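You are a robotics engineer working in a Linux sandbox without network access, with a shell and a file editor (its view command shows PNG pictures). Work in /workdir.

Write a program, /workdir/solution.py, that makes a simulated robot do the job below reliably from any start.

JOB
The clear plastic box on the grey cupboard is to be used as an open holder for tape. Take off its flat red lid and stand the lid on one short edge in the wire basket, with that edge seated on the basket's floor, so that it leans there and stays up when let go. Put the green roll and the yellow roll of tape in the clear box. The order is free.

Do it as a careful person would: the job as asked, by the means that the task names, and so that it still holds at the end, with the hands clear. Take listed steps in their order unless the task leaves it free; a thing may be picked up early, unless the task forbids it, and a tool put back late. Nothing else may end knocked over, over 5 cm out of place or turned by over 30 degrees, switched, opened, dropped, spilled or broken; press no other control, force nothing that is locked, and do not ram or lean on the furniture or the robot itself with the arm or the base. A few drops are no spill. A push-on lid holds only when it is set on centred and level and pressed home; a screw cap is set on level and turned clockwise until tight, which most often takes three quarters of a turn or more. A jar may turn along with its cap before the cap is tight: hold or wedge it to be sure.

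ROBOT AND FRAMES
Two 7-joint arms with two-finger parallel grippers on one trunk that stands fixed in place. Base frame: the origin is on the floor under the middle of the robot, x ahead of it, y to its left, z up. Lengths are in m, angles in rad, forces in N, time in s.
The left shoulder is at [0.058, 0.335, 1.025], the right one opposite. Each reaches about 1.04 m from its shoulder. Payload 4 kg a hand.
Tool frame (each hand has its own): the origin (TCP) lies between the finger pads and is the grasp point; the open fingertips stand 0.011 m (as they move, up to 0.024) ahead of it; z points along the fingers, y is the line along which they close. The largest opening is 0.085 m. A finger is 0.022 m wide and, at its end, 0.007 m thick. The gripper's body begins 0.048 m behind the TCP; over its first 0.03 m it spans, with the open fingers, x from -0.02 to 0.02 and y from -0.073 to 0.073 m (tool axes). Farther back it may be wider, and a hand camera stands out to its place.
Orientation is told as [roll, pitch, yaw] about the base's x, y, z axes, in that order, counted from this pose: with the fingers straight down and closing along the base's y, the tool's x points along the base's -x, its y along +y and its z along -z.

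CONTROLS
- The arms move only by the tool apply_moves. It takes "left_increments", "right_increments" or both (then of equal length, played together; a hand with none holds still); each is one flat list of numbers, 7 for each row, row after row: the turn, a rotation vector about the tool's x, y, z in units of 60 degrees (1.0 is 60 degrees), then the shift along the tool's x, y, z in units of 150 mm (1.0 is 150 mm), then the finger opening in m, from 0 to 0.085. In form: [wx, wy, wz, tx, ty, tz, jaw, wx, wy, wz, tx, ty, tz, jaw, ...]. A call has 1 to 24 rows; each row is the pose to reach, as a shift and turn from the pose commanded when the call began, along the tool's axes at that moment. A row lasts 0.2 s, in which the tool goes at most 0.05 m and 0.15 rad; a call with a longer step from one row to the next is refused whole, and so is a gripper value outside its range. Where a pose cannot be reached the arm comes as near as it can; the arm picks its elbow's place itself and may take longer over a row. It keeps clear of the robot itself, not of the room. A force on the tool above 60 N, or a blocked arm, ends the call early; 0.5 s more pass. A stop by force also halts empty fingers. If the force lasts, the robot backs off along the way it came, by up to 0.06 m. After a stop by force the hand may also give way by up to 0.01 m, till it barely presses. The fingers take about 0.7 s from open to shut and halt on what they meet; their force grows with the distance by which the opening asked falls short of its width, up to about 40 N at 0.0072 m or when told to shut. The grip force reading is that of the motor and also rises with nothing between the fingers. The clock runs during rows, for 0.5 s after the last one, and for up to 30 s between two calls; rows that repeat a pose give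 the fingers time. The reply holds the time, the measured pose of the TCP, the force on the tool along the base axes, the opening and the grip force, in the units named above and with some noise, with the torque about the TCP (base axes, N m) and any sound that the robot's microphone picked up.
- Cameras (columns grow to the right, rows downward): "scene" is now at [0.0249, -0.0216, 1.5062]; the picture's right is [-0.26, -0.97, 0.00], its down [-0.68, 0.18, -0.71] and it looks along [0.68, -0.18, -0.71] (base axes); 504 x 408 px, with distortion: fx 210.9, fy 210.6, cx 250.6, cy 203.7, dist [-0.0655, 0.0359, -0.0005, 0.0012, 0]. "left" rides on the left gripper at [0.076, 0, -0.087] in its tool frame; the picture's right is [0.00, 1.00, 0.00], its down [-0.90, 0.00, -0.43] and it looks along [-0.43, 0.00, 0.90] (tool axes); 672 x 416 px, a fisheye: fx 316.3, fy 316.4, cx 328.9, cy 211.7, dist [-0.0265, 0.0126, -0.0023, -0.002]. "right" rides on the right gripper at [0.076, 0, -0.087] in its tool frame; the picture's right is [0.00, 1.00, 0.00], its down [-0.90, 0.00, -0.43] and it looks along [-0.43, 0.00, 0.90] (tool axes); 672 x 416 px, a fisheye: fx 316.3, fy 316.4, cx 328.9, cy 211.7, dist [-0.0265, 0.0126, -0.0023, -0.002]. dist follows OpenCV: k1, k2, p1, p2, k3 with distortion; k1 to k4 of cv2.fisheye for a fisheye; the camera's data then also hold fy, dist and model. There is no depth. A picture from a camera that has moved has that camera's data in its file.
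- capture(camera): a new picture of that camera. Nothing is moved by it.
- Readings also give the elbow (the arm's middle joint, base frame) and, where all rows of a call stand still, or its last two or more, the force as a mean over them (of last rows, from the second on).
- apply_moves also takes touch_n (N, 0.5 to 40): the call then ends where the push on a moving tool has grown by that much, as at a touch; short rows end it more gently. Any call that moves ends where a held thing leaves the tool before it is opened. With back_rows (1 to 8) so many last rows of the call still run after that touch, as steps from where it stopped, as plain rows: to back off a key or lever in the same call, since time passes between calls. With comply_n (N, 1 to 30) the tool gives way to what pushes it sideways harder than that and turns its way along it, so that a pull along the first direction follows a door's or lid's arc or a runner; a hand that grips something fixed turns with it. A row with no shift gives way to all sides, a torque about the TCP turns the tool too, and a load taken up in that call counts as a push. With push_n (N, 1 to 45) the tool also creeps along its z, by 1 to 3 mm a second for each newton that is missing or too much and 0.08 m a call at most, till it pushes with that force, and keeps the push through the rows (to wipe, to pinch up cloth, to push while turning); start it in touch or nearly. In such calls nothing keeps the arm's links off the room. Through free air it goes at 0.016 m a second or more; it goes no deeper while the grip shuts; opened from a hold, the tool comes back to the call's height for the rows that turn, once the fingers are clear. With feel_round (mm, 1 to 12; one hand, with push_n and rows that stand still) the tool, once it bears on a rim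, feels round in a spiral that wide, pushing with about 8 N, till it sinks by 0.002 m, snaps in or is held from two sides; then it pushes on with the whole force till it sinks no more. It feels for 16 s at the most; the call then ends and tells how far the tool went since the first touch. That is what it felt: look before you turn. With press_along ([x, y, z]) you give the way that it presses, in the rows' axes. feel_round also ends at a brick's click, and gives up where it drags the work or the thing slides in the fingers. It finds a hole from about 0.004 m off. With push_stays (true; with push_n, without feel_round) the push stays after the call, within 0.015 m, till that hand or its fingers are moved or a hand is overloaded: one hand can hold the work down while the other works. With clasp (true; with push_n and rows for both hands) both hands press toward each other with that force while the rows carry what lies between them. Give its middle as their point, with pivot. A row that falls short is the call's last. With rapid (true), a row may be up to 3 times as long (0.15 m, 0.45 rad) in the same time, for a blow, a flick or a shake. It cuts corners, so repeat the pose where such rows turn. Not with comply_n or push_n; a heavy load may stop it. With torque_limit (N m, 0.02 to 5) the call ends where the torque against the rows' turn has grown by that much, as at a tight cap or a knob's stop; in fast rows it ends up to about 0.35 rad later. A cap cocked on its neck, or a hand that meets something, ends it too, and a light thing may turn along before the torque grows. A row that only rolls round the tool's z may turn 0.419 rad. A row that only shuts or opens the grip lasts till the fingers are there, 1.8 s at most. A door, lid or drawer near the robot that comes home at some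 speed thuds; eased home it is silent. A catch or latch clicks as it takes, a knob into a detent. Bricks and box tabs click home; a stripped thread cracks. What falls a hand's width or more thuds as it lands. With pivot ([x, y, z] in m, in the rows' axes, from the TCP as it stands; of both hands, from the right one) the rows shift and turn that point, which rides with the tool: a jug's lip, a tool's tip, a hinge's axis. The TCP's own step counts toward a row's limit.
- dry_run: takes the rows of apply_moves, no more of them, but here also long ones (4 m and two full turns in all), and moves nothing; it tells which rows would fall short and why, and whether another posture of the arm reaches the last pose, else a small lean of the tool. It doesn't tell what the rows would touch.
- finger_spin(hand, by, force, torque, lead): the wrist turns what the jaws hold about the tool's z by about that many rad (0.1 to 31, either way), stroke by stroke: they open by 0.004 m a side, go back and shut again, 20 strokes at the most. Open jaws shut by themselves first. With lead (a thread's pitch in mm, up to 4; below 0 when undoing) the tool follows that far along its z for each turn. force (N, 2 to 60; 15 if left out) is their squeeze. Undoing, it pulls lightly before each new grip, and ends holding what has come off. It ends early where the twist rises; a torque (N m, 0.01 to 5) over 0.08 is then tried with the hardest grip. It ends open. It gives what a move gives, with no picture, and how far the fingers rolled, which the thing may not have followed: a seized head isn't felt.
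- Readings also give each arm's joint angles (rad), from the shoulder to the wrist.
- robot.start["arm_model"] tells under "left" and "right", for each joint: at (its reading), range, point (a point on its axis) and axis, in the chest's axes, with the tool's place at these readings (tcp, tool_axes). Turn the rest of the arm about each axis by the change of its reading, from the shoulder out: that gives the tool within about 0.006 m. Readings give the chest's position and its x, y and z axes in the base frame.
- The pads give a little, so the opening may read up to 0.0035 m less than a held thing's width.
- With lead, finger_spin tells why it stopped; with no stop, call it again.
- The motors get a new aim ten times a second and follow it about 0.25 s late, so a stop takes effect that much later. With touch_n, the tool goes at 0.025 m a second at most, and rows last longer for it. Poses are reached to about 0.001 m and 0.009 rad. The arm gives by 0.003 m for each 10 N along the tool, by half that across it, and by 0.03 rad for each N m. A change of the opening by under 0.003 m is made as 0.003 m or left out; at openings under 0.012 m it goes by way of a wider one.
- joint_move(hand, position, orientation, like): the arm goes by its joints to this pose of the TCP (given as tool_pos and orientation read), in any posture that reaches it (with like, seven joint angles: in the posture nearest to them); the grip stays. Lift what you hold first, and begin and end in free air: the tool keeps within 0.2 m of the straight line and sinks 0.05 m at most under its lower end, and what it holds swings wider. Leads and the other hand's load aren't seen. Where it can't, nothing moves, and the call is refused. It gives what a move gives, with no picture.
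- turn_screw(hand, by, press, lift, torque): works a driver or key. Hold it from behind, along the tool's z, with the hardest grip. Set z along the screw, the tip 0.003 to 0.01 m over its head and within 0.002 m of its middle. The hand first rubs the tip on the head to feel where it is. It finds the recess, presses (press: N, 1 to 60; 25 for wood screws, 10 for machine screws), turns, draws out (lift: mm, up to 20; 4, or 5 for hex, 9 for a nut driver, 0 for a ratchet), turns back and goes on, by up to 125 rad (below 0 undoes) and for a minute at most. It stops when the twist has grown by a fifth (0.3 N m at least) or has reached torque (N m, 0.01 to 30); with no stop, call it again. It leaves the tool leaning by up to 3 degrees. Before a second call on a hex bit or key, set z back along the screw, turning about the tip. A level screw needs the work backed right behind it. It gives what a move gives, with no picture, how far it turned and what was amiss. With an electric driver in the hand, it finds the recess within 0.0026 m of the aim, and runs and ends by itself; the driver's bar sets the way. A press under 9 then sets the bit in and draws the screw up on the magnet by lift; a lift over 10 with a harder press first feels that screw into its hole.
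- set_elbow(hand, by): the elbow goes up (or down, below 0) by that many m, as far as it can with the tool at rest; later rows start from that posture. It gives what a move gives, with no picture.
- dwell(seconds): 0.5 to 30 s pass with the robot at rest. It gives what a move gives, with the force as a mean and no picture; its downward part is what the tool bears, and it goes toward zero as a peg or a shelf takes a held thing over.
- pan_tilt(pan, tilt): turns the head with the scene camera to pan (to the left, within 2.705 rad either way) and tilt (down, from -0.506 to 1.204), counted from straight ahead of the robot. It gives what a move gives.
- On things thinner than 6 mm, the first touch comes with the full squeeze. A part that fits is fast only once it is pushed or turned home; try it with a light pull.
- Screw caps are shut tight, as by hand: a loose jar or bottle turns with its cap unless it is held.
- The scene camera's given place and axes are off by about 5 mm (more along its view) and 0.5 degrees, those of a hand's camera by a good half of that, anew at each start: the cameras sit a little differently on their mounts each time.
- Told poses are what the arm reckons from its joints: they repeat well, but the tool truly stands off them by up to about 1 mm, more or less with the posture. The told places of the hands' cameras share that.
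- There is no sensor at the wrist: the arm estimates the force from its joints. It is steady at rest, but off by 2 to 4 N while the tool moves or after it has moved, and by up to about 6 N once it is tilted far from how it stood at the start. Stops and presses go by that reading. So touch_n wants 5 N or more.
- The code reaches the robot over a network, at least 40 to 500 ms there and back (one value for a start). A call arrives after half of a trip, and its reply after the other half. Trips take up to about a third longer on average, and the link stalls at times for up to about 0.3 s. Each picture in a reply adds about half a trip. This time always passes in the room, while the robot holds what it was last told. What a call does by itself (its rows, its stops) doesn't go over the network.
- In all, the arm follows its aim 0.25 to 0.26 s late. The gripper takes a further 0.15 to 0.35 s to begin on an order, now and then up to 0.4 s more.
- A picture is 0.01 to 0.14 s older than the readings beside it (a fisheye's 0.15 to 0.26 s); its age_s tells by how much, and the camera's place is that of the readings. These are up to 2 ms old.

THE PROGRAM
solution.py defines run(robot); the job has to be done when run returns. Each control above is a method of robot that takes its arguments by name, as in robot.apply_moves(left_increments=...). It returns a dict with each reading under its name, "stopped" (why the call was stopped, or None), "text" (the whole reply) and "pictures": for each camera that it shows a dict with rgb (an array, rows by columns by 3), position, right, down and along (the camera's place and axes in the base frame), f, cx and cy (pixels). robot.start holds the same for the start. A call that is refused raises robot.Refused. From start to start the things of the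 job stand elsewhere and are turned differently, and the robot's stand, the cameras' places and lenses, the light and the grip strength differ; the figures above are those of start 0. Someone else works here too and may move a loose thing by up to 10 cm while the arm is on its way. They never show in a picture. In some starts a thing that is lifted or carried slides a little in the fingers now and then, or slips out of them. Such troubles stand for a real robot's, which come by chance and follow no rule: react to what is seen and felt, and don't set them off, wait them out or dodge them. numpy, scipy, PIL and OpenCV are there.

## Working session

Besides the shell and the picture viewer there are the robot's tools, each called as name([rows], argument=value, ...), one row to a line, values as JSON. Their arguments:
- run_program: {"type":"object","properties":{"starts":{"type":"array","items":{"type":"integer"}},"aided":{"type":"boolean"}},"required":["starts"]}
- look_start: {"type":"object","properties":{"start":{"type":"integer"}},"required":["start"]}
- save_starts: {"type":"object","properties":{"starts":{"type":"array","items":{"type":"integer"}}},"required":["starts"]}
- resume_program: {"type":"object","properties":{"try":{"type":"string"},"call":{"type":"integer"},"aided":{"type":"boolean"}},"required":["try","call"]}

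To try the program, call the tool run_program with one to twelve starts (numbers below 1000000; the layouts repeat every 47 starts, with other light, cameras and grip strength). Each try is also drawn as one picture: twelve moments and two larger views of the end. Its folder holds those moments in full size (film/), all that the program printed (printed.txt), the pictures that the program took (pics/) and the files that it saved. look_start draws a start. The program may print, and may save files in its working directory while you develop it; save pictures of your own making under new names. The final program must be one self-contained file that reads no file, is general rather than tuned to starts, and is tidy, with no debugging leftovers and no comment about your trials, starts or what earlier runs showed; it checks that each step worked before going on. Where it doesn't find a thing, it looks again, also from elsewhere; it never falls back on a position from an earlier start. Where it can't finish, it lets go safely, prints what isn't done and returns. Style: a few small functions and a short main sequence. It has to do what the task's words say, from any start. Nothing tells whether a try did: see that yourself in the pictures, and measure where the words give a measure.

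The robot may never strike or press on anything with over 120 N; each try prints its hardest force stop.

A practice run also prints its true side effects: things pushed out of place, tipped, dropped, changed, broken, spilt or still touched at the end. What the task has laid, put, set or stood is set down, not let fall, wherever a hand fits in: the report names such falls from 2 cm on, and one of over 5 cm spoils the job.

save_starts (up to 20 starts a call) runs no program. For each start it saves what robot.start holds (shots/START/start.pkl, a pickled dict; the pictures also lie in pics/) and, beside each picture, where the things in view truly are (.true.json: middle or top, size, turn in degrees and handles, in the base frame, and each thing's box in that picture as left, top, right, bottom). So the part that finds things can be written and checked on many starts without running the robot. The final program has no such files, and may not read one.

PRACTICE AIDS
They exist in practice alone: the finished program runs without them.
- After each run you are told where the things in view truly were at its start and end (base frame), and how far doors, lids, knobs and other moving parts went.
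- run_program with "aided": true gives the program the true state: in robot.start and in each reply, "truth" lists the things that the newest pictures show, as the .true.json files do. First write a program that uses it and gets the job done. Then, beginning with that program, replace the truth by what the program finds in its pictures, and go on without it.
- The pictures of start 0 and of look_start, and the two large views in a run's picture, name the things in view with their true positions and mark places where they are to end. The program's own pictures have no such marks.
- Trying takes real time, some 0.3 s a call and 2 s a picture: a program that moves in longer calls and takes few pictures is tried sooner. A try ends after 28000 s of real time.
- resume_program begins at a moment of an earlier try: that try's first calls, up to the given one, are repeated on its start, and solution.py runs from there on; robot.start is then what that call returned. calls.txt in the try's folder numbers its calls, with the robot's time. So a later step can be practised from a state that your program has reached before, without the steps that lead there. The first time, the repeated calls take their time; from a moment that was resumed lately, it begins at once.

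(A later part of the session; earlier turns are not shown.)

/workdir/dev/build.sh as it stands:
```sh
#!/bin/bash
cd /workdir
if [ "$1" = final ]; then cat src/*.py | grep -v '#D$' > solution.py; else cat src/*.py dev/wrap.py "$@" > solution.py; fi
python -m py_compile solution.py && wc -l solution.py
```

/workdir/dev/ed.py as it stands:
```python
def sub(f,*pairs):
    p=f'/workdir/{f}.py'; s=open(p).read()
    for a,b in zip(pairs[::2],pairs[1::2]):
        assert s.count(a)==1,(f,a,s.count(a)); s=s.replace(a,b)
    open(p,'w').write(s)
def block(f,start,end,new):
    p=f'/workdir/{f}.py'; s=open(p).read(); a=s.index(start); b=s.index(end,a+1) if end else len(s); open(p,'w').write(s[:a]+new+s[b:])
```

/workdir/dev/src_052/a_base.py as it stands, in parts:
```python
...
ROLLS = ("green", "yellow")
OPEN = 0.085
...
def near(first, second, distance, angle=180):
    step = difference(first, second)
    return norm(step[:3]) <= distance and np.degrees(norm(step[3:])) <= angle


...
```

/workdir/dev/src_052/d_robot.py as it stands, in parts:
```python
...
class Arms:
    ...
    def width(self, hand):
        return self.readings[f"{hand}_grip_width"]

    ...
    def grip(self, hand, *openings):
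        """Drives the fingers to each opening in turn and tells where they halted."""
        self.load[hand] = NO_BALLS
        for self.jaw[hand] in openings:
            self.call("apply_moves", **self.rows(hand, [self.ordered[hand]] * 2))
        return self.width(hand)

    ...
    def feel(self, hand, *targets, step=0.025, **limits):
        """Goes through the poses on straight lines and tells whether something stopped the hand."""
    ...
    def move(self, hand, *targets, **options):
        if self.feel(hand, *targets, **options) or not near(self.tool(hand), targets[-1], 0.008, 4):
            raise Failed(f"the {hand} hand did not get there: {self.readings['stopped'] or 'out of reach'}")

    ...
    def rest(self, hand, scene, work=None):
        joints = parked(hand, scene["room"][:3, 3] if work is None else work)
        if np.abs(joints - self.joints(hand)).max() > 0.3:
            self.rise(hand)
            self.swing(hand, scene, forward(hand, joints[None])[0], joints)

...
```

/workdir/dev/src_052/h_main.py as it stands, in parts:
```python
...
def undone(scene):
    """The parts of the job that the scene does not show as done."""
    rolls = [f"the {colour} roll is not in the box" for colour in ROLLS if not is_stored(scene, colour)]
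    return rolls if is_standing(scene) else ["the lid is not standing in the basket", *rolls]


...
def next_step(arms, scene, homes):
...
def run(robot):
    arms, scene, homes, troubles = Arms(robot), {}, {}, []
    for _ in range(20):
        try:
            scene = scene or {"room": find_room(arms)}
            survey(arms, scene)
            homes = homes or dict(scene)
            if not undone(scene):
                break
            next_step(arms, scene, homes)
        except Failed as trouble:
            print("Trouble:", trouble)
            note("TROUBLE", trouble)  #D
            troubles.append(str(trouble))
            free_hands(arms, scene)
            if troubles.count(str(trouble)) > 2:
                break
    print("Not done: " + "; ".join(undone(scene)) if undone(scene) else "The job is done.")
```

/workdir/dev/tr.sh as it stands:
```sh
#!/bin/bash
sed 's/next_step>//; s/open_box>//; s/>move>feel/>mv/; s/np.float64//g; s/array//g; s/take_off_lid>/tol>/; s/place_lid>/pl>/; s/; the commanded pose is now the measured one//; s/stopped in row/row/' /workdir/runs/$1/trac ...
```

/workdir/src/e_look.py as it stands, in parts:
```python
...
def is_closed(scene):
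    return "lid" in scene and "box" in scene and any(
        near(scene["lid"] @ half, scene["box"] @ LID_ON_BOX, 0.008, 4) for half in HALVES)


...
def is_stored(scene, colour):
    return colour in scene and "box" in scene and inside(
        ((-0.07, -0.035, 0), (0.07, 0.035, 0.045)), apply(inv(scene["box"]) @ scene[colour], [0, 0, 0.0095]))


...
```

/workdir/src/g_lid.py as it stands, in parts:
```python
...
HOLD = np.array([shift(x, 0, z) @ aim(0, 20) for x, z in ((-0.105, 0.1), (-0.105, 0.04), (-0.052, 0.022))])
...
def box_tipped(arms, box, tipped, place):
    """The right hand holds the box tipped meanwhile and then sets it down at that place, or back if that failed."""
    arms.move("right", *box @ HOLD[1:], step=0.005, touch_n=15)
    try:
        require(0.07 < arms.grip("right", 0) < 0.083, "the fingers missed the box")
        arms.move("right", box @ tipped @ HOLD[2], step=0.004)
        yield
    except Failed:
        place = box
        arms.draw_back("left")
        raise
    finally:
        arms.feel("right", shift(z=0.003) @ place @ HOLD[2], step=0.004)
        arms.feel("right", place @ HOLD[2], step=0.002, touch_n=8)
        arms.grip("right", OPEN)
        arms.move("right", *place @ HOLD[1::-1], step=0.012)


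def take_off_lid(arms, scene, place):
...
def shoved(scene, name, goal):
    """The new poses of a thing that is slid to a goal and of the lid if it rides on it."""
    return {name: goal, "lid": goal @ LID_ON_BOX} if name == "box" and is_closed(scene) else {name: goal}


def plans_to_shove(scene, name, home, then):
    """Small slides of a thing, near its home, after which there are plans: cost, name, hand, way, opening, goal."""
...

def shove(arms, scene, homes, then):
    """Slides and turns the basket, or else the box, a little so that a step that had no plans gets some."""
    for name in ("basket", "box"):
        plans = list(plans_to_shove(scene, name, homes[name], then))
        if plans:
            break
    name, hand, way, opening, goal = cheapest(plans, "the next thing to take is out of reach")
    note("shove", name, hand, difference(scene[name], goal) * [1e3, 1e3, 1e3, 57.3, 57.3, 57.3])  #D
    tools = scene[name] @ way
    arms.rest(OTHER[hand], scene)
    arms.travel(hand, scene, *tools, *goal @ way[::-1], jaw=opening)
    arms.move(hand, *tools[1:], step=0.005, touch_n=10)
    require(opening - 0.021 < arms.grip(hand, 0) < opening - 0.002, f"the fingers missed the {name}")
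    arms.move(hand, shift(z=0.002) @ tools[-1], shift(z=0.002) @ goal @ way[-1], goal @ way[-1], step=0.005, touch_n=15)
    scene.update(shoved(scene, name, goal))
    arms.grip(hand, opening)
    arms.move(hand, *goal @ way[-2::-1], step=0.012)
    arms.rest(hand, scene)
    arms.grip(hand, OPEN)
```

```bash
cd /workdir && for r in 023 024 025 026; do echo "== $r"; grep -E "^X|^PATHS|^FMAX" runs/${r}_start13/solution.py | cut -c1-300; cut -c1-150 runs/${r}_start13/printed.txt | head -60; done
```

```text
== 023
       store box [0.78, -0.093, 0.83] [0.162, 0.09, 0.061] yaw 43.0 tilt 0 [0.8, 0.861] {}
       lid [0.505, 0.001, 1.042] [0.17, 0.098, 0.017] yaw -1.0 tilt 0 [1.034, 1.051] {}
       wire basket [0.876, 0.01, 0.83] [0.124, 0.077, 0.06] yaw 136.0 tilt 0 [0.8, 0.86] {}
G [-0.048, 0.1267, 0.0086] [[0.017, 0.0072, 0.9998], [0.9999, -0.0001, -0.017], [-0.0, 1.0, -0.0072]]
PUSH 0 30 True b 29.4 n [1.    0.001 0.02 ] support 45.9 moved 5.0 42 [ 0.6906 -0.1756  0.9166] lid [0.69, -0.177, 0.915] y41.0 t90 [0.828, 1.001]
PUSH 0 25 True b 24.1 n [1.    0.001 0.004] support 43.1 moved 7.1 42 [ 0.6967 -0.1678  0.9219] lid [0.696, -0.17, 0.92] y41.0 t90 [0.834, 1.006] 
PUSH 0 20 True b 19.3 n [1.    0.001 0.02 ] support 38.0 moved 6.4 41 [ 0.7051 -0.1598  0.9267] lid [0.704, -0.161, 0.925] y41.0 t90 [0.838, 1.011
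PUSH 0 15 True b 14.2 n [1.    0.001 0.003] support 32.9 moved 6.4 41 [ 0.7127 -0.1512  0.9318] lid [0.712, -0.153, 0.93] y39.0 t90 [0.843, 1.016]
PUSH 0 10 True b 8.7 n [1.    0.001 0.021] support 26.3 moved 5.0 40 [ 0.7218 -0.1437  0.9373] lid [0.721, -0.145, 0.935] y39.0 t90 [0.849, 1.022
PUSH 0 5 True b 4.7 n [1.    0.002 0.003] support 21.9 moved 0.8 40 [ 0.7244 -0.139   0.9413] lid [0.723, -0.141, 0.939] y39.0 t90 [0.853, 1.026
PUSH 0 2 True b 1.6 n [1.    0.001 0.003] support 20.8 moved 0.0 40 [ 0.7256 -0.1388  0.9444] lid [0.725, -0.141, 0.943] y39.0 t90 [0.856, 1.029
PUSH 0 35 True b 34.1 n [ 1.    -0.     0.002] support 46.4 moved 0.6 40 [ 0.7066 -0.1551  0.9119] lid [0.706, -0.157, 0.91] y39.0 t90 [0.823, 0.996]
PUSH -25 25 True b 24.8 n [ 0.932 -0.    -0.363] support 39.9 moved 5.0 40 [ 0.704  -0.139   0.9212] lid [0.702, -0.14, 0.919] y25.0 t90 [0.833, 1.005
PUSH -25 15 True b 14.7 n [ 0.932 -0.002 -0.363] support 29.5 moved 5.0 40 [ 0.7183 -0.1323  0.9313] lid [0.716, -0.134, 0.929] y25.0 t90 [0.843, 1.01
PUSH -25 8 True b 8.7 n [ 0.934 -0.003 -0.357] support 23.6 moved 3.5 40 [ 0.7259 -0.1268  0.9372] lid [0.724, -0.128, 0.935] y12.0 t90 [0.848, 1.021
PUSH 20 25 True b 24.6 n [ 0.919 -0.001  0.394] support 47.1 moved 7.7 40 [ 0.7325 -0.1491  0.9214] lid [0.733, -0.151, 0.92] y61.0 t90 [0.833, 1.006]
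PUSH 20 15 True b 14.8 n [ 0.919 -0.001  0.393] support 37.2 moved 7.0 40 [ 0.7419 -0.134   0.9312] lid [0.742, -0.136, 0.929] y61.0 t90 [0.843, 1.015
PUSH 20 8 True b 7.2 n [ 0.919 -0.002  0.394] support 30.2 moved 4.2 40 [ 0.7487 -0.1247  0.9388] lid [0.749, -0.127, 0.937] y63.0 t90 [0.85, 1.023]
== 024
       store box [0.78, -0.093, 0.83] [0.162, 0.09, 0.061] yaw 43.0 tilt 0 [0.8, 0.861] {}
       lid [0.505, 0.001, 1.042] [0.17, 0.098, 0.017] yaw -1.0 tilt 0 [1.034, 1.051] {}
       wire basket [0.876, 0.01, 0.83] [0.124, 0.077, 0.06] yaw 136.0 tilt 0 [0.8, 0.86] {}
G [-0.048, 0.1267, 0.0086] [[0.017, 0.0072, 0.9998], [0.9999, -0.0001, -0.017], [-0.0, 1.0, -0.0072]]
lid [0.855, 0.023, 0.971] y20.0 t90 [0.885, 1.058] | wire basket [0.876, 0.01, 0.83] y136.0 t0 [0.8, 0.86] [-0.068, 1.243, -1.051, 1.585, -0.084, -1.0
== 025
X=[-47,7.8,21.5,65,20,0]; FMAX=3
14 [ 0.2 -0.3 -0.8] [0.8629 0.009  0.9117] lid [0.862, 0.009, 0.911] y-69.0 t70 [0.829, 0.994] | wire basket [0.877, 0.01, 0.83] y136.0 t0 [0.8, 0.86]
8 [ 1.  -0.3 -1.4] [0.8617 0.0111 0.9059] lid [0.861, 0.011, 0.906] y-69.0 t70 [0.823, 0.988] | wire basket [0.877, 0.01, 0.83] y136.0 t0 [0.8, 0.86]
4 [ 0.4 -0.7 -1.1] [0.8614 0.0124 0.9026] lid [0.861, 0.012, 0.902] y-69.0 t70 [0.82, 0.985] | wire basket [0.877, 0.01, 0.83] y136.0 t0 [0.8, 0.86]
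2 [-0.3 -0.7 -0.2] [0.8613 0.0124 0.9004] lid [0.861, 0.012, 0.9] y-69.0 t70 [0.817, 0.983] | wire basket [0.877, 0.01, 0.83] y136.0 t0 [0.8, 0.86]
0 [ 0.3 -1.3 -0.2] [0.8616 0.0138 0.8984] lid [0.861, 0.013, 0.898] y-69.0 t70 [0.816, 0.981] | wire basket [0.877, 0.01, 0.83] y136.0 t0 [0.8, 0.86]
-1.5 [ 0.9 -1.1  1.2] [0.8616 0.0137 0.8979] lid [0.861, 0.013, 0.898] y-69.0 t70 [0.815, 0.98] | wire basket [0.877, 0.009, 0.83] y136.0 t0 [0.8, 0.8
-3 [ 0.  -1.4  1.9] [0.8612 0.0144 0.8971] lid [0.86, 0.014, 0.897] y-69.0 t69 [0.814, 0.979] | wire basket [0.876, 0.01, 0.83] y137.0 t0 [0.8, 0.86]
-4.5 [-0.3 -1.8  3. ] [0.8613 0.0147 0.8971] lid [0.86, 0.014, 0.897] y-70.0 t69 [0.814, 0.979] | wire basket [0.876, 0.01, 0.83] y137.0 t0 [0.8, 0.86
-6 [0.4 0.2 5.2] [0.861  0.0146 0.8971] lid [0.86, 0.014, 0.897] y-71.0 t69 [0.814, 0.979] | wire basket [0.876, 0.01, 0.83] y137.0 t0 [0.8, 0.86]
jaw 0.021 lid [0.862, 0.011, 0.895] y-69.0 t67 [0.812, 0.978] | wire basket [0.876, 0.011, 0.83] y137.0 t0 [0.8, 0.86]
jaw 0.028 lid [0.862, 0.01, 0.894] y-69.0 t66 [0.812, 0.977] | wire basket [0.876, 0.011, 0.83] y137.0 t0 [0.8, 0.86]
jaw 0.04 lid [0.864, 0.007, 0.893] y-69.0 t63 [0.812, 0.974] | wire basket [0.876, 0.011, 0.83] y136.0 t0 [0.8, 0.86]
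jaw 0.06 lid [0.866, 0.003, 0.89] y-69.0 t58 [0.812, 0.969] | wire basket [0.876, 0.01, 0.83] y136.0 t0 [0.8, 0.86]
lid [0.903, -0.018, 0.845] y-40.0 t19 [0.809, 0.881] | wire basket [0.876, 0.01, 0.83] y135.0 t0 [0.8, 0.86]
lid [0.903, -0.018, 0.845] y-40.0 t19 [0.809, 0.881] | wire basket [0.876, 0.01, 0.83] y135.0 t0 [0.8, 0.86]
   STOP None err 0.0267 0.01 [-0.03, 1.318, -0.56, 1.527, 0.239, -0.96, 0.459]
== 026
PATHS=[
POSE [49.0, -3.5, 24.6, -119.0, 28.0, 9.0]
  regauge 0.7 [-0.0466  0.1275  0.0088]
  at F c [ 1.  6. 95.] tilt 28 yaw 172.0 foot [0.809, 0.98] bk [0.875, 0.008, 0.83] 135.0 0 [-0.3 -0.4 -1. ]
  -2   c [ 1.  6. 94.] tilt 28 yaw 172.0 foot [0.809, 0.979] bk [0.875, 0.008, 0.83] 135.0 0 [-0.3 -0.9  1.8]
  jaw 0.021 c [ 1.  8. 93.] tilt 29 yaw 167.0 foot [0.81, 0.976] bk [0.875, 0.009, 0.83] 135.0 0
  jaw 0.03 c [-1.  9. 92.] tilt 31 yaw 164.0 foot [0.811, 0.972] bk [0.875, 0.009, 0.83] 135.0 0
  jaw 0.045 c [-4. 12. 90.] tilt 35 yaw 161.0 foot [0.812, 0.967] bk [0.875, 0.009, 0.83] 135.0 0
  jaw 0.06 c [-5. 13. 88.] tilt 38 yaw 159.0 foot [0.814, 0.962] bk [0.875, 0.009, 0.83] 135.0 0
  jaw 0.075 c [-5. 13. 88.] tilt 38 yaw 159.0 foot [0.814, 0.962] bk [0.875, 0.009, 0.83] 135.0 0
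  dwell c [-5. 13. 88.] tilt 38 yaw 159.0 foot [0.814, 0.962] bk [0.875, 0.009, 0.83] 135.0 0
POSE [48.0, -8.0, 25.0, -119.0, 32.0, 4.0]
  regauge 4.8 [-0.0392  0.1328  0.0088]
  at F c [-1. 11. 92.] tilt 32 yaw 159.0 foot [0.813, 0.972] bk [0.875, 0.007, 0.83] 134.0 0 [-0.3  1.2  2.2]
  -2   c [-1. 11. 91.] tilt 32 yaw 159.0 foot [0.812, 0.97] bk [0.875, 0.007, 0.83] 134.0 0 [-0.5  0.9  3.8]
  jaw 0.021 c [-1. 12. 90.] tilt 34 yaw 158.0 foot [0.812, 0.968] bk [0.875, 0.007, 0.83] 134.0 0
  jaw 0.03 c [-2. 13. 89.] tilt 36 yaw 156.0 foot [0.813, 0.965] bk [0.875, 0.007, 0.83] 134.0 0
  jaw 0.045 c [-4. 14. 88.] tilt 39 yaw 155.0 foot [0.816, 0.959] bk [0.875, 0.007, 0.83] 134.0 0
  jaw 0.06 c [-7. 15. 86.] tilt 42 yaw 155.0 foot [0.817, 0.955] bk [0.875, 0.007, 0.83] 134.0 0
  jaw 0.075 c [-7. 15. 86.] tilt 42 yaw 155.0 foot [0.817, 0.955] bk [0.875, 0.007, 0.83] 134.0 0
  dwell c [-7. 15. 86.] tilt 42 yaw 155.0 foot [0.817, 0.955] bk [0.875, 0.007, 0.83] 134.0 0
POSE [38.0, -13.4, 20.7, -121.0, 9.0, -10.0]
  regauge -1.3 [-0.0378  0.1437  0.0023]
  at F c [ 32.   9. 103.] tilt 7 yaw 90.0 foot [0.81, 0.995] bk [0.874, -0.002, 0.83] 129.0 0 [0.  1.  0.7]
  -2   c [ 30.   9. 101.] tilt 7 yaw 91.0 foot [0.808, 0.994] bk [0.873, -0.001, 0.83] 128.0 0 [-0.5  0.6  0.3]
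  jaw 0.021 c [ 30.   9. 101.] tilt 6 yaw 91.0 foot [0.808, 0.993] bk [0.873, -0.001, 0.83] 128.0 0
  jaw 0.03 c [ 30.   9. 101.] tilt 6 yaw 91.0 foot [0.808, 0.993] bk [0.873, -0.001, 0.83] 128.0 0
  jaw 0.045 c [ 30.   9. 101.] tilt 6 yaw 91.0 foot [0.808, 0.993] bk [0.873, -0.001, 0.83] 128.0 0
  jaw 0.06 c [ 30.   9. 101.] tilt 6 yaw 91.0 foot [0.808, 0.993] bk [0.873, -0.001, 0.83] 128.0 0
  jaw 0.075 c [ 30.   9. 101.] tilt 6 yaw 91.0 foot [0.808, 0.993] bk [0.873, -0.001, 0.83] 128.0 0
  dwell c [ 30.   9. 101.] tilt 6 yaw 91.0 foot [0.808, 0.993] bk [0.873, -0.001, 0.83] 128.0 0
POSE [54.4, 2.7, 22.9, -100.0, 15.4, 7.4]
  regauge 0.6 [-0.0379  0.144   0.0024]
  at F c [ 23.  -3. 102.] tilt 12 yaw 202.0 foot [0.811, 0.993] bk [0.873, -0.001, 0.83] 128.0 0 [ 2.2  0.8 -0.4]
  -2   c [ 24.  -3. 101.] tilt 12 yaw 202.0 foot [0.81, 0.991] bk [0.873, -0.002, 0.83] 128.0 0 [1.3 0.5 1.4]
  jaw 0.021 c [ 23.  -3. 100.] tilt 13 yaw 199.0 foot [0.81, 0.991] bk [0.873, -0.002, 0.83] 128.0 0
  jaw 0.03 c [ 20.  -2. 100.] tilt 15 yaw 194.0 foot [0.81, 0.99] bk [0.873, -0.002, 0.83] 128.0 0
  jaw 0.045 c [17. -1. 99.] tilt 18 yaw 189.0 foot [0.81, 0.988] bk [0.873, -0.002, 0.83] 128.0 0
  jaw 0.06 c [13.  1. 98.] tilt 21 yaw 184.0 foot [0.811, 0.986] bk [0.873, -0.002, 0.83] 128.0 0
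  jaw 0.075 c [10.  3. 96.] tilt 24 yaw 178.0 foot [0.811, 0.982] bk [0.873, -0.002, 0.83] 128.0 0
  dwell c [10.  3. 96.] tilt 24 yaw 178.0 foot [0.811, 0.982] bk [0.873, -0.002, 0.83] 128.0 0
POSE [33.6, -12.2, 18.9, -121.7, -1.0, -11.0]
  regauge 3.9 [-0.0321  0.1465  0.0011]
  at F c [ 40.   6. 103.] tilt -3 yaw 40.0 foot [0.81, 0.995] bk [0.875, -0.003, 0.83] 127.0 0 [0.  2.9 1. ]
  -2   c [ 39.   6. 102.] tilt -3 yaw 41.0 foot [0.809, 0.994] bk [0.874, -0.003, 0.83] 126.0 0 [-0.4  2.1  1.1]
  jaw 0.021 c [ 39.   3. 100.] tilt -5 yaw 30.0 foot [0.808, 0.991] bk [0.874, -0.003, 0.83] 126.0 0
  jaw 0.03 c [ 41.   1. 100.] tilt -7 yaw 21.0 foot [0.808, 0.991] bk [0.874, -0.003, 0.83] 126.0 0
  jaw 0.045 c [44. -1. 99.] tilt -10 yaw 8.0 foot [0.808, 0.99] bk [0.874, -0.003, 0.83] 126.0 0
  jaw 0.06 c [47. -2. 98.] tilt -13 yaw 1.0 foot [0.808, 0.989] bk [0.874, -0.003, 0.83] 126.0 0
  jaw 0.075 c [51. -3. 97.] tilt -17 yaw 358.0 foot [0.807, 0.987] bk [0.874, -0.003, 0.83] 126.0 0
  dwell c [51. -3. 97.] tilt -17 yaw 358.0 foot [0.807, 0.987] bk [0.874, -0.003, 0.83] 126.0 0
POSE [29.7, 5.9, 15.5, -123.4, -29.0, 3.0]
  regauge -6.2 [-0.0442  0.1438  0.0045]
  at F c [ 58. -25.  94.] tilt -31 yaw 315.0 foot [0.814, 0.974] bk [0.866, -0.009, 0.83] 126.0 0 [2.2 2.8 0.1]
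  -2   c [ 58. -25.  94.] tilt -31 yaw 315.0 foot [0.814, 0.974] bk [0.866, -0.009, 0.83] 126.0 0 [1.9 4.1 1.3]
  jaw 0.021 c [ 58. -25.  93.] tilt -33 yaw 316.0 foot [0.814, 0.972] bk [0.866, -0.01, 0.83] 126.0 0
  jaw 0.03 c [ 61. -25.  92.] tilt -34 yaw 317.0 foot [0.815, 0.969] bk [0.866, -0.01, 0.83] 126.0 0
  jaw 0.045 c [ 63. -26.  90.] tilt -38 yaw 318.0 foot [0.815, 0.964] bk [0.866, -0.01, 0.83] 126.0 0
  jaw 0.06 c [ 65. -26.  87.] tilt -41 yaw 320.0 foot [0.816, 0.959] bk [0.866, -0.01, 0.83] 126.0 0
  jaw 0.075 c [ 67. -27.  85.] tilt -43 yaw 323.0 foot [0.817, 0.953] bk [0.866, -0.01, 0.83] 126.0 0
  dwell c [ 67. -27.  85.] tilt -43 yaw 323.0 foot [0.817, 0.953] bk [0.866, -0.01, 0.83] 126.0 0
```

```bash
cd /workdir && python - <<'E'
exec(open('dev/ed.py').read())
sub('src/g_lid.py','''        arms.feel("right", place @ HOLD[2], step=0.002, touch_n=8)
        arms.grip("right", OPEN)
''','''        arms.feel("right", place @ HOLD[2], step=0.002, touch_n=8)
        if arms.width("right") < 0.002:  # the box has slipped out and may lie on the fingers
            arms.move("right", place @ HOLD[1], step=0.008)
        arms.grip("right", OPEN)
''','''def shove(arms, scene, homes, then):
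    """Slides and turns the basket, or else the box, a little so that a step that had no plans gets some."""
    for name in ("basket", "box"):
        plans = list(plans_to_shove(scene, name, homes[name], then))
        if plans:
            break
    name, hand''','''def plans_to_put_back(scene, home):
    """Slides that take the box back toward its home if it has strayed."""
    return [] if near(scene["box"], home, 0.043, 25) else plans_to_shove(scene, "box", home, lambda moved: [[0]])


def shove(arms, scene, plans):
    name, hand''','''    arms.move(hand, *goal @ way[-2::-1], step=0.012)
    arms.rest(hand, scene)
    arms.grip(hand, OPEN)
''','''    arms.move(hand, *goal @ way[-2::-1], step=0.012)
    arms.rest(hand, scene)
    arms.grip(hand, OPEN)


def make_way(arms, scene, homes, then):
    """Slides and turns the basket, or else the box, a little so that a step that had no plans gets some."""
    plans = list(plans_to_shove(scene, "basket", homes["basket"], then))
    shove(arms, scene, plans or plans_to_shove(scene, "box", homes["box"], then))
''')
s=open('src/h_main.py').read().replace('shove(arms, scene, homes,','make_way(arms, scene, homes,')
open('src/h_main.py','w').write(s)
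sub('src/h_main.py','''            if not undone(scene):
                break
            next_step(arms, scene, homes)
''','''            if undone(scene):
                next_step(arms, scene, homes)
            elif any(plans_to_put_back(scene, homes["box"])):
                shove(arms, scene, plans_to_put_back(scene, homes["box"]))
            else:
                break
''')
E
cat > dev/x8.py <<'E'
def plans_to_put_back(scene, home):
    return [] if near(scene["box"], home, 0.022, 12) else plans_to_shove(scene, "box", home, lambda moved: [[0]])
E
grep -n "shove" dev/t2.py dev/t17.py | cut -c1-200; dev/build.sh dev/x8.py
```

```text
dev/t2.py:6:def shove(arms,scene,homes,then):
dev/t2.py:8:        plans=list(plans_to_shove(scene,name,homes.get(name,scene[name]),then))
dev/t2.py:10:    name,hand,way,opening,goal=cheapest(plans,f'no shove for {then.__name__}'); homes.setdefault(name,scene[name]); d=difference(scene[name],goal); LOG.append(f"SHOVE:{name}/{hand[0]}/{no
1537 solution.pyTraceback (most recent call last):
  File "<stdin>", line 2, in <module>
  File "<string>", line 2, in sub
FileNotFoundError: [Errno 2] No such file or directory: '/workdir/src/g_lid.py.py'
```

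```bash
cd /workdir && cat dev/ed.py; python - <<'E'
exec(open('dev/ed.py').read())
sub('src/g_lid','''        arms.feel("right", place @ HOLD[2], step=0.002, touch_n=8)
        arms.grip("right", OPEN)
''','''        arms.feel("right", place @ HOLD[2], step=0.002, touch_n=8)
        if arms.width("right") < 0.002:  # the box has slipped out and may lie on the fingers
            arms.move("right", place @ HOLD[1], step=0.008)
        arms.grip("right", OPEN)
''','''def shove(arms, scene, homes, then):
    """Slides and turns the basket, or else the box, a little so that a step that had no plans gets some."""
    for name in ("basket", "box"):
        plans = list(plans_to_shove(scene, name, homes[name], then))
        if plans:
            break
    name, hand''','''def plans_to_put_back(scene, home):
    """Slides that take the box back toward its home if it has strayed."""
    return [] if near(scene["box"], home, 0.043, 25) else plans_to_shove(scene, "box", home, lambda moved: [[0]])


def shove(arms, scene, plans):
    name, hand''','''    arms.move(hand, *goal @ way[-2::-1], step=0.012)
    arms.rest(hand, scene)
    arms.grip(hand, OPEN)
''','''    arms.move(hand, *goal @ way[-2::-1], step=0.012)
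    arms.rest(hand, scene)
    arms.grip(hand, OPEN)


def make_way(arms, scene, homes, then):
    """Slides and turns the basket, or else the box, a little so that a step that had no plans gets some."""
    plans = list(plans_to_shove(scene, "basket", homes["basket"], then))
    shove(arms, scene, plans or plans_to_shove(scene, "box", homes["box"], then))
''')
s=open('src/h_main.py').read().replace('shove(arms, scene, homes,','make_way(arms, scene, homes,')
open('src/h_main.py','w').write(s)
sub('src/h_main','''            if not undone(scene):
                break
            next_step(arms, scene, homes)
''','''            if undone(scene):
                next_step(arms, scene, homes)
            elif any(plans_to_put_back(scene, homes["box"])):
                shove(arms, scene, plans_to_put_back(scene, homes["box"]))
            else:
                break
''')
E
sed -i 's/^def shove(arms,scene,homes,then)/def make_way(arms,scene,homes,then)/' dev/t2.py; cat dev/t2.py | cut -c1-260; dev/build.sh dev/x8.py
```

```text
def sub(f,*pairs):
    p=f'/workdir/{f}.py'; s=open(p).read()
    for a,b in zip(pairs[::2],pairs[1::2]):
        assert s.count(a)==1,(f,a,s.count(a)); s=s.replace(a,b)
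    open(p,'w').write(s)
def block(f,start,end,new):
    p=f'/workdir/{f}.py'; s=open(p).read(); a=s.index(start); b=s.index(end,a+1) if end else len(s); open(p,'w').write(s[:a]+new+s[b:])
exec(open('/workdir/dev/env.py').read())
LOG=[]
def move_roll(arms,scene,colour,plans):
    plans=list(plans); hand,grip,opening,width,pick,place=cheapest(plans,f'{colour} out of reach'); g=place@inv(grip); scene[colour]=flat(g[:3,3])
    LOG.append(f"{'store' if is_stored(scene,colour) else 'ASIDE'}:{colour[0]}/{hand[0]}{'W' if width>.03 else ''}/{min(p[0] for p in plans):.1f}/t{np.degrees(np.arccos(min(g[2,2],1))):.0f}")
def make_way(arms,scene,homes,then):
    for name in("basket","box"):
        plans=list(plans_to_shove(scene,name,homes.get(name,scene[name]),then))
        if plans: break
    name,hand,way,opening,goal=cheapest(plans,f'no shove for {then.__name__}'); homes.setdefault(name,scene[name]); d=difference(scene[name],goal); LOG.append(f"SHOVE:{name}/{hand[0]}/{norm(d[:3])*1e3:.0f}/{d[5]*57.3:.0f}"); scene[name]=goal; scene['lid']=scen
def take_off_lid(arms,scene,place):
    lift,grip=cheapest(plans_to_open(scene),'open'); LOG.append(f'tip{np.degrees(np.arcsin(lift[2,1])):.0f}/{grip[0,3]*1e3:.0f}'+'N'*(place is not scene['box'])); del scene['lid']; scene['box']=place; return 'left',grip
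def place_lid(arms,scene,holder,grip):
    now=shift(z=.05)@scene['box']@LID_ON_BOX@grip
    for _ in range(5):
        hand,wanted,way=cheapest(plans_to_stand(scene,holder,grip),'stand')
        if hand==holder and wanted is grip: break
        lid,old,grip=cheapest(plans_to_hand_over(scene,holder,now,grip,hand,wanted),'handover'); holder=OTHER[holder]; now=lid@grip; LOG.append('ho'+str((apply(inv(scene['room']),lid[:3,3])*100).round().astype(int).tolist()).replace(' ',''))
    class A:
        def joints(s,h): return inverse(h,s.t[None])[0]
        def carry(s,h,sc,t,*a): s.t=t
        load={hand:placed(LID_BALLS,inv(grip))}
        def balls(s,h): return arm_balls(h,s.joints(h)[None],s.load[h])
        def tool(s,h): return s.t
        def travel(s,*a): pass
        def picture(s,*a): raise StopIteration
    globals()['note']=lambda *a: LOG.append(f'V{a[1]}{a[2]:.2f}/{a[3]:.3f}') if a[0]=='VIEW' else None
    with suppress(StopIteration): sight_basket(A(),scene,hand,grip,way)
    scene['lid']=scene['basket']@way[3]; LOG.append('stand/'+hand[0])
def play(s,sc):
    LOG.clear(); homes=dict(sc); t=time.time()
    try:
        for _ in range(9):
            if not undone(sc): break
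            next_step(None,sc,homes)
        else: LOG.append('LOOP')
    except Failed as e: LOG.append(f'FAILED {e}')
    return f"{s} {time.time()-t:.0f}s "+' '.join(LOG)
if __name__=='__main__':
    for s,sc in scenes():
        if len(sys.argv)<2 or str(s) in sys.argv: print(play(s,sc),flush=True)
1548 solution.py
```

run_program(starts=[121,126,102], aided=true)

```text
start 121: the program ran to its end; ended at 741 s after 351 calls; force stops 0; side effects: none; picture: runs/053_start121/film.png
truly, at the start (base frame, m): store box middle [0.789, 0.114, 0.83], turned 51.0 degrees; lid middle [0.789, 0.114, 0.859], turned 51.0 degrees; wire basket middle [0.701, 0.223, 0.83], turned 119.0 degrees; insulating tape middle [0.77, 0.393, 0.809], turned -53.0 degrees; insulating tape middle [0.686, -0.07, 0.809], turned 34.0 degrees
truly, at the end (base frame, m): store box middle [0.793, 0.11, 0.83], turned 54.0 degrees; lid middle [0.706, 0.197, 0.901], turned 21.0 degrees; wire basket middle [0.701, 0.226, 0.83], turned 117.0 degrees; insulating tape middle [0.813, 0.142, 0.813], turned 5.0 degrees; insulating tape middle [0.771, 0.079, 0.813], turned -49.0 degrees; buffed ring middle [0.76, 0.281, 0.801], turned 161.0 degrees; buffed ring middle [0.79, 0.3, 0.801], turned 61.0 degrees; buffed ring middle [0.801, 0.335, 0.801], turned -39.0 degrees; cleaner timer dial middle [0.91, 0.414, 0.862], turned to 0.0 degrees (shut 0.0, open 150.0); cleaner lid middle [1.007, 0.388, 0.926], turned to -0.0 degrees (shut 0.0, open 105.0); ultrasonic cleaner middle [1.0, 0.393, 0.861], turned -129.0 degrees; cleaner start key middle [0.963, 0.464, 0.856], slid to -0.0 (shut 0.0, open 0.002)
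truly, parts that move: cleaner lid turns from 0 (shut) to 105 (open) degrees: -0 at the start, -0 to -0 on the way, -0 at the end; cleaner timer dial turns from 0 (shut) to 150 (open) degrees: 0 at the start, 0 to 0 on the way, 0 at the end; top drawer slides from 0 (shut) to 315 (open) mm: 0 at the start, 0 to 0 on the way, 0 at the end; right low cupboard door turns from 0 (shut) to 108 (open) degrees: 0 at the start, 0 to 0 on the way, 0 at the end; cleaner start key slides from 0 (shut) to 2 (open) mm: -0 at the start, -0 to -0 on the way, -0 at the end; left low cupboard door turns from 0 (shut) to 108 (open) degrees: 0 at the start, 0 to 0 on the way, 0 at the end
Trouble: the left hand did not get there: stopped in row 5 (left hand): the held thing left the tool; the commanded pose is now the measured one
Trouble: the lid is not between the fingers
Trouble: the lid is not between the fingers
Trouble: the lid is not between the fingers
The job is done.

start 126: the program ran to its end; ended at 425 s after 229 calls; force stops 0; side effects: none; picture: runs/053_start126/film.png
truly, at the start (base frame, m): store box middle [0.831, 0.002, 0.83], turned 44.0 degrees; lid middle [0.831, 0.002, 0.859], turned 44.0 degrees; wire basket middle [1.014, 0.034, 0.83], turned 137.0 degrees; insulating tape middle [0.891, 0.126, 0.809], turned 127.0 degrees; insulating tape middle [0.556, -0.081, 0.809], turned 160.0 degrees
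truly, at the end (base frame, m): store box middle [0.795, -0.023, 0.83], turned 39.0 degrees; lid middle [0.987, 0.046, 0.9], turned -118.0 degrees; wire basket middle [1.013, 0.035, 0.83], turned 137.0 degrees; insulating tape middle [0.825, 0.001, 0.813], turned 103.0 degrees; insulating tape middle [0.769, -0.045, 0.813], turned 47.0 degrees; buffed ring middle [0.822, 0.172, 0.801], turned 154.0 degrees; buffed ring middle [0.854, 0.186, 0.801], turned 54.0 degrees; buffed ring middle [0.87, 0.22, 0.801], turned -46.0 degrees; cleaner timer dial middle [0.988, 0.285, 0.862], turned to 0.0 degrees (shut 0.0, open 150.0); cleaner lid middle [1.081, 0.247, 0.926], turned to -0.0 degrees (shut 0.0, open 105.0); ultrasonic cleaner middle [1.075, 0.253, 0.861], turned -136.0 degrees; cleaner start key middle [1.047, 0.327, 0.856], slid to -0.0 (shut 0.0, open 0.002)
truly, parts that move: cleaner lid turns from 0 (shut) to 105 (open) degrees: -0 at the start, -0 to -0 on the way, -0 at the end; cleaner timer dial turns from 0 (shut) to 150 (open) degrees: 0 at the start, 0 to 0 on the way, 0 at the end; cleaner start key slides from 0 (shut) to 2 (open) mm: -0 at the start, -0 to -0 on the way, -0 at the end; right low cupboard door turns from 0 (shut) to 108 (open) degrees: 0 at the start, 0 to 0 on the way, 0 at the end; top drawer slides from 0 (shut) to 315 (open) mm: 0 at the start, 0 to 0 on the way, 0 at the end
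Trouble: the fingers missed the green roll
The job is done.

start 102: the program ran to its end; ended at 398 s after 219 calls; force stops 0; side effects: none; picture: runs/053_start102/film.png
truly, at the start (base frame, m): store box middle [0.838, 0.06, 0.83], turned 50.0 degrees; lid middle [0.838, 0.06, 0.859], turned 50.0 degrees; wire basket middle [0.973, 0.013, 0.83], turned 5.0 degrees; insulating tape middle [0.746, 0.166, 0.809], turned 110.0 degrees; insulating tape middle [0.813, -0.119, 0.809], turned 161.0 degrees
truly, at the end (base frame, m): store box middle [0.818, 0.037, 0.83], turned 50.0 degrees; lid middle [0.944, 0.02, 0.901], turned 89.0 degrees; wire basket middle [0.973, 0.013, 0.83], turned 5.0 degrees; insulating tape middle [0.841, 0.061, 0.813], turned 98.0 degrees; insulating tape middle [0.839, 0.063, 0.832], turned 133.0 degrees; buffed ring middle [0.812, 0.228, 0.801], turned 160.0 degrees; buffed ring middle [0.842, 0.246, 0.801], turned 60.0 degrees; buffed ring middle [0.855, 0.281, 0.801], turned -40.0 degrees; cleaner timer dial middle [0.965, 0.359, 0.862], turned to 0.0 degrees (shut 0.0, open 150.0); cleaner lid middle [1.061, 0.331, 0.926], turned to -0.0 degrees (shut 0.0, open 105.0); ultrasonic cleaner middle [1.054, 0.336, 0.861], turned -130.0 degrees; cleaner start key middle [1.019, 0.407, 0.856], slid to -0.0 (shut 0.0, open 0.002)
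truly, parts that move: cleaner timer dial turns from 0 (shut) to 150 (open) degrees: 0 at the start, 0 to 0 on the way, 0 at the end; cleaner lid turns from 0 (shut) to 105 (open) degrees: -0 at the start, -0 to -0 on the way, -0 at the end; cleaner start key slides from 0 (shut) to 2 (open) mm: -0 at the start, -0 to -0 on the way, -0 at the end; right low cupboard door turns from 0 (shut) to 108 (open) degrees: 0 at the start, 0 to 0 on the way, 0 at the end
The job is done.
```

```bash
cd /workdir && python dev/sum.py 053; dev/tr.sh 053_start126 170 | grep -B2 -E "= store box|SCENE|roll plan" | grep -v "^--" | grep -v "# fit" | cut -c1-175
```

```text
053_start102 touch5.4 PEEL(0,T,-1N,0.017) g1/0 g1/0 g2/1 g0/1 g0/0 g1/0 s[38,-14,18,-121,8,-11] o[38,-14,18,-121,9,-11] g/l b2 y/r b1
053_start121 y/r b0 touch6.9 PEEL(0,T,-2N,0.017) g2/2 STOP@85:hand_over>carry>move:the held thing left the tool !!the left hand did not get there: stopped in row 5 (left hand): the held thing le !!the lid is not between the fingers pick left [-0.01   0.061 -0.009] [-0. -1. -0.] g1/0 elbow44 g2/2 elbow36 STOP@158:sight_basket>look_at>travel:the held thing left the tool !!the lid is not between the fingers !!the lid is not between the fingers pick left [ 0.01  -0.053 -0.016] [0.   0.97 0.26] g4/2 g3/1 g3/1 g0/0 g1/0 s[39,-14,19,-121,8,-11] o[38,-14,19,-121,8,-10] g/l b5 y/l b3 STOP@334:store_roll>move_roll>lower_roll:the force on the tool change
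053_start126 touch6.6 PEEL(0,T,-1N,0.017) g1/1 g1/2 g2/2 g1/1 g1/1 s[37,-15,18,-121,7,-12] o[38,-14,18,-122,9,-9] g/l !!the fingers missed the green roll g/l b4 y/r b1
# VIEW [ 0. 65.  0.] 0.0 0.06
1 t4.2 survey>look_at>travel>swing right p[0.4117,0.0162,1.1447] F[0.0,0.6,-1.5] w0.0852 g0.0
     = store box [0.831, 0.002, 0.83] y44.0 t0 [0.8, 0.861]
# SCENE lid[0, 0, 68]y-0z1.00 box[0, 0, 0]y0z1.00 basket[155, -104, 0]y93z1.00 green[130, 47, 0]y119z1.00 yellow[-257, 132, 0]y8z1.00 missing 
23 t45.8 tol>box_tipped>grip right p[0.7924,-0.0344,0.8223] F[0.6,1.0,-1.3] w0.0775 g34.4
24 t47.4 tol>box_tipped>mv right p[0.7964,-0.0384,0.8292] F[0.8,1.3,-0.9] w0.0775 g34.7
     = store box [0.836, -0.003, 0.837] y44.0 t12 [0.798, 0.876]
33 t61.0 tol>touch_box>mv left p[0.7733,0.0232,0.8802] F[-2.2,-2.4,4.6] w0.0295 g0.1
34 t64.4 tol>touch_box>feel left p[0.7803,0.0165,0.8778] F[-3.6,-2.1,3.6] w0.0295 g0.0 STOP row 13 (left hand): the force on the tool changed by as much as was asked; the
     = store box [0.838, -0.006, 0.837] y43.0 t12 [0.798, 0.876]
     = lid [0.845, -0.013, 0.919] y43.0 t12 [0.901, 0.938]
40 t74.4 tol>box_tipped>feel right p[0.7707,-0.0554,0.8253] F[2.8,2.4,-2.1] w0.0775 g34.8
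     = store box [0.809, -0.019, 0.834] y44.0 t1 [0.802, 0.865]
41 t75.4 tol>box_tipped>feel right p[0.7707,-0.0551,0.8222] F[2.2,1.8,-0.7] w0.0775 g33.8
     = store box [0.809, -0.019, 0.831] y44.0 t1 [0.8, 0.862]
# SCENE box[-33, 2, 0]y-0z1.00 basket[154, -103, 0]y93z1.00 green[130, 46, 0]y123z1.00 yellow[-257, 132, 0]y21z1.00 lid[147, -69, 102]y-163z0.16 missing 
# roll plan green left 0.019 -0.848 -0.892 [-0.309  -0.2621  0.9142  0.036   0.      0.0166]
# SCENE box[-33, 2, 0]y-0z1.00 basket[154, -103, 0]y93z1.00 green[209, 3, 0]y-31z1.00 yellow[-257, 132, 0]y11z1.00 lid[147, -69, 102]y-163z0.16 missing 
# roll plan green left 0.062 -0.669 -0.729 [-0.309  -0.2621  0.9142  0.036   0.      0.0166]
# EV b4
175 t325.3 store_roll>move_roll>lower_roll>feel left p[0.823,-0.0023,0.8424] F[-0.9,-0.5,5.8] w0.06 g34.5
     = store box [0.807, -0.02, 0.833] y43.0 t2 [0.799, 0.866]
     = insulating tape [0.832, -0.001, 0.828] y107.0 t24 [0.803, 0.853]
176 t326.7 store_roll>move_roll>grip left p[0.8233,-0.0017,0.8394] F[-1.3,-0.4,3.7] w0.0653 g0.2
     = store box [0.804, -0.023, 0.83] y41.0 t0 [0.8, 0.861]
     = insulating tape [0.831, 0.001, 0.813] y104.0 t0 [0.804, 0.823]
177 t328.1 store_roll>move_roll>grip left p[0.8232,-0.0017,0.8394] F[-0.6,-0.3,3.0] w0.074 g0.0
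     = store box [0.803, -0.02, 0.83] y41.0 t0 [0.8, 0.861]
# SCENE box[-37, 5, 0]y-3z1.00 basket[154, -103, 0]y93z1.00 yellow[-257, 132, 0]y13z1.00 lid[147, -69, 102]y-163z0.16 green[1, 1, 0]y-21z1.00 missing 
# roll plan yellow right 0.019 -0.99 -0.945 [-0.2079  0.1361  0.9686 -0.036  -0.      0.0117]
     = insulating tape [0.771, -0.043, 0.823] y50.0 t14 [0.803, 0.842]
212 t394.6 store_roll>move_roll>grip right p[0.7835,-0.031,0.8441] F[-0.1,-0.8,-1.7] w0.0216 g0.0
     = store box [0.797, -0.023, 0.83] y39.0 t0 [0.8, 0.861]
     = insulating tape [0.77, -0.045, 0.813] y47.0 t0 [0.804, 0.823]
213 t395.9 store_roll>move_roll>grip right p[0.7835,-0.031,0.8442] F[-0.1,-0.8,-1.5] w0.0307 g0.1
     = store box [0.795, -0.023, 0.83] y39.0 t0 [0.8, 0.861]
# SCENE box[-45, 8, 0]y-5z1.00 basket[154, -103, 0]y93z1.00 lid[147, -69, 102]y-164z0.15 green[-5, 3, 0]y5z1.00 yellow[-76, 8, 0]y79z1.00 missing 
```

```bash
cd /workdir && python - <<'E'
exec(open('dev/ed.py').read())
block('src/g_lid','def shoved(','def plans_to_shove','''def shoved(scene, name, goal):
    """The new poses of a thing that is slid to a goal and of what rides on it."""
    riders = ["lid"] if is_closed(scene) else [colour for colour in ROLLS if is_stored(scene, colour)]
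    return {key: goal @ inv(scene[name]) @ scene[key] for key in ([name, *riders] if name == "box" else [name])}


''')
E
dev/build.sh dev/x8.py
```

```text
1549 solution.py
```

run_program(starts=[126,102,112], aided=true)

```text
start 126: the program ran to its end; ended at 484 s after 257 calls; force stops 0; side effects: none; picture: runs/054_start126/film.png
truly, at the start (base frame, m): store box middle [0.831, 0.002, 0.83], turned 44.0 degrees; lid middle [0.831, 0.002, 0.859], turned 44.0 degrees; wire basket middle [1.014, 0.034, 0.83], turned 137.0 degrees; insulating tape middle [0.891, 0.126, 0.809], turned 127.0 degrees; insulating tape middle [0.556, -0.081, 0.809], turned 160.0 degrees
truly, at the end (base frame, m): store box middle [0.827, 0.001, 0.83], turned 41.0 degrees; lid middle [0.987, 0.046, 0.9], turned -117.0 degrees; wire basket middle [1.013, 0.035, 0.83], turned 137.0 degrees; insulating tape middle [0.857, 0.023, 0.813], turned 115.0 degrees; insulating tape middle [0.801, -0.021, 0.813], turned 53.0 degrees; buffed ring middle [0.822, 0.172, 0.801], turned 154.0 degrees; buffed ring middle [0.854, 0.186, 0.801], turned 54.0 degrees; buffed ring middle [0.87, 0.22, 0.801], turned -46.0 degrees; cleaner timer dial middle [0.988, 0.285, 0.862], turned to 0.0 degrees (shut 0.0, open 150.0); cleaner lid middle [1.081, 0.247, 0.926], turned to -0.0 degrees (shut 0.0, open 105.0); ultrasonic cleaner middle [1.075, 0.253, 0.861], turned -136.0 degrees; cleaner start key middle [1.047, 0.327, 0.856], slid to -0.0 (shut 0.0, open 0.002)
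truly, parts that move: cleaner lid turns from 0 (shut) to 105 (open) degrees: -0 at the start, -0 to -0 on the way, -0 at the end; cleaner timer dial turns from 0 (shut) to 150 (open) degrees: 0 at the start, 0 to 0 on the way, 0 at the end; cleaner start key slides from 0 (shut) to 2 (open) mm: -0 at the start, -0 to -0 on the way, -0 at the end; right low cupboard door turns from 0 (shut) to 108 (open) degrees: 0 at the start, 0 to 0 on the way, 0 at the end; top drawer slides from 0 (shut) to 315 (open) mm: 0 at the start, 0 to 0 on the way, 0 at the end
Trouble: the fingers missed the yellow roll
The job is done.

start 102: the program ran to its end; ended at 443 s after 240 calls; force stops 0; side effects: none; picture: runs/054_start102/film.png
truly, at the start (base frame, m): store box middle [0.838, 0.06, 0.83], turned 50.0 degrees; lid middle [0.838, 0.06, 0.859], turned 50.0 degrees; wire basket middle [0.973, 0.013, 0.83], turned 5.0 degrees; insulating tape middle [0.746, 0.166, 0.809], turned 110.0 degrees; insulating tape middle [0.813, -0.119, 0.809], turned 161.0 degrees
truly, at the end (base frame, m): store box middle [0.839, 0.062, 0.83], turned 47.0 degrees; lid middle [0.944, 0.019, 0.901], turned 90.0 degrees; wire basket middle [0.973, 0.013, 0.83], turned 5.0 degrees; insulating tape middle [0.866, 0.091, 0.813], turned 92.0 degrees; insulating tape middle [0.817, 0.035, 0.813], turned 155.0 degrees; buffed ring middle [0.812, 0.228, 0.801], turned 160.0 degrees; buffed ring middle [0.842, 0.246, 0.801], turned 60.0 degrees; buffed ring middle [0.855, 0.281, 0.801], turned -40.0 degrees; cleaner timer dial middle [0.965, 0.359, 0.862], turned to 0.0 degrees (shut 0.0, open 150.0); cleaner lid middle [1.061, 0.331, 0.926], turned to -0.0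 degrees (shut 0.0, open 105.0); ultrasonic cleaner middle [1.054, 0.336, 0.861], turned -130.0 degrees; cleaner start key middle [1.019, 0.407, 0.856], slid to -0.0 (shut 0.0, open 0.002)
truly, parts that move: cleaner timer dial turns from 0 (shut) to 150 (open) degrees: 0 at the start, 0 to 0 on the way, 0 at the end; cleaner lid turns from 0 (shut) to 105 (open) degrees: -0 at the start, -0 to -0 on the way, -0 at the end; cleaner start key slides from 0 (shut) to 2 (open) mm: -0 at the start, -0 to -0 on the way, -0 at the end; right low cupboard door turns from 0 (shut) to 108 (open) degrees: 0 at the start, 0 to 0 on the way, 0 at the end
The job is done.

start 112: the program ran to its end; ended at 517 s after 258 calls; force stops 0; side effects: none; picture: runs/054_start112/film.png
truly, at the start (base frame, m): store box middle [0.813, 0.024, 0.83], turned 50.0 degrees; lid middle [0.813, 0.024, 0.859], turned 50.0 degrees; wire basket middle [0.93, -0.053, 0.83], turned -146.0 degrees; insulating tape middle [0.559, 0.006, 0.809], turned -45.0 degrees; insulating tape middle [0.78, -0.156, 0.809], turned -16.0 degrees
truly, at the end (base frame, m): store box middle [0.808, 0.026, 0.83], turned 47.0 degrees; lid middle [0.902, -0.06, 0.901], turned 122.0 degrees; wire basket middle [0.932, -0.051, 0.83], turned -145.0 degrees; insulating tape middle [0.836, 0.055, 0.813], turned -89.0 degrees; insulating tape middle [0.785, 0.0, 0.813], turned -102.0 degrees; buffed ring middle [0.789, 0.192, 0.801], turned 160.0 degrees; buffed ring middle [0.819, 0.209, 0.801], turned 60.0 degrees; buffed ring middle [0.832, 0.244, 0.801], turned -40.0 degrees; cleaner timer dial middle [0.943, 0.32, 0.862], turned to 0.0 degrees (shut 0.0, open 150.0);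 cleaner lid middle [1.039, 0.291, 0.926], turned to -0.0 degrees (shut 0.0, open 105.0); cleaner start key middle [0.998, 0.368, 0.856], slid to -0.0 (shut 0.0, open 0.002); ultrasonic cleaner middle [1.032, 0.297, 0.861], turned -130.0 degrees
truly, parts that move: cleaner timer dial turns from 0 (shut) to 150 (open) degrees: 0 at the start, 0 to 0 on the way, 0 at the end; cleaner lid turns from 0 (shut) to 105 (open) degrees: -0 at the start, -0 to -0 on the way, -0 at the end; cleaner start key slides from 0 (shut) to 2 (open) mm: -0 at the start, -0 to -0 on the way, -0 at the end; right low cupboard door turns from 0 (shut) to 108 (open) degrees: 0 at the start, 0 to 0 on the way, 0 at the end
The job is done.
```

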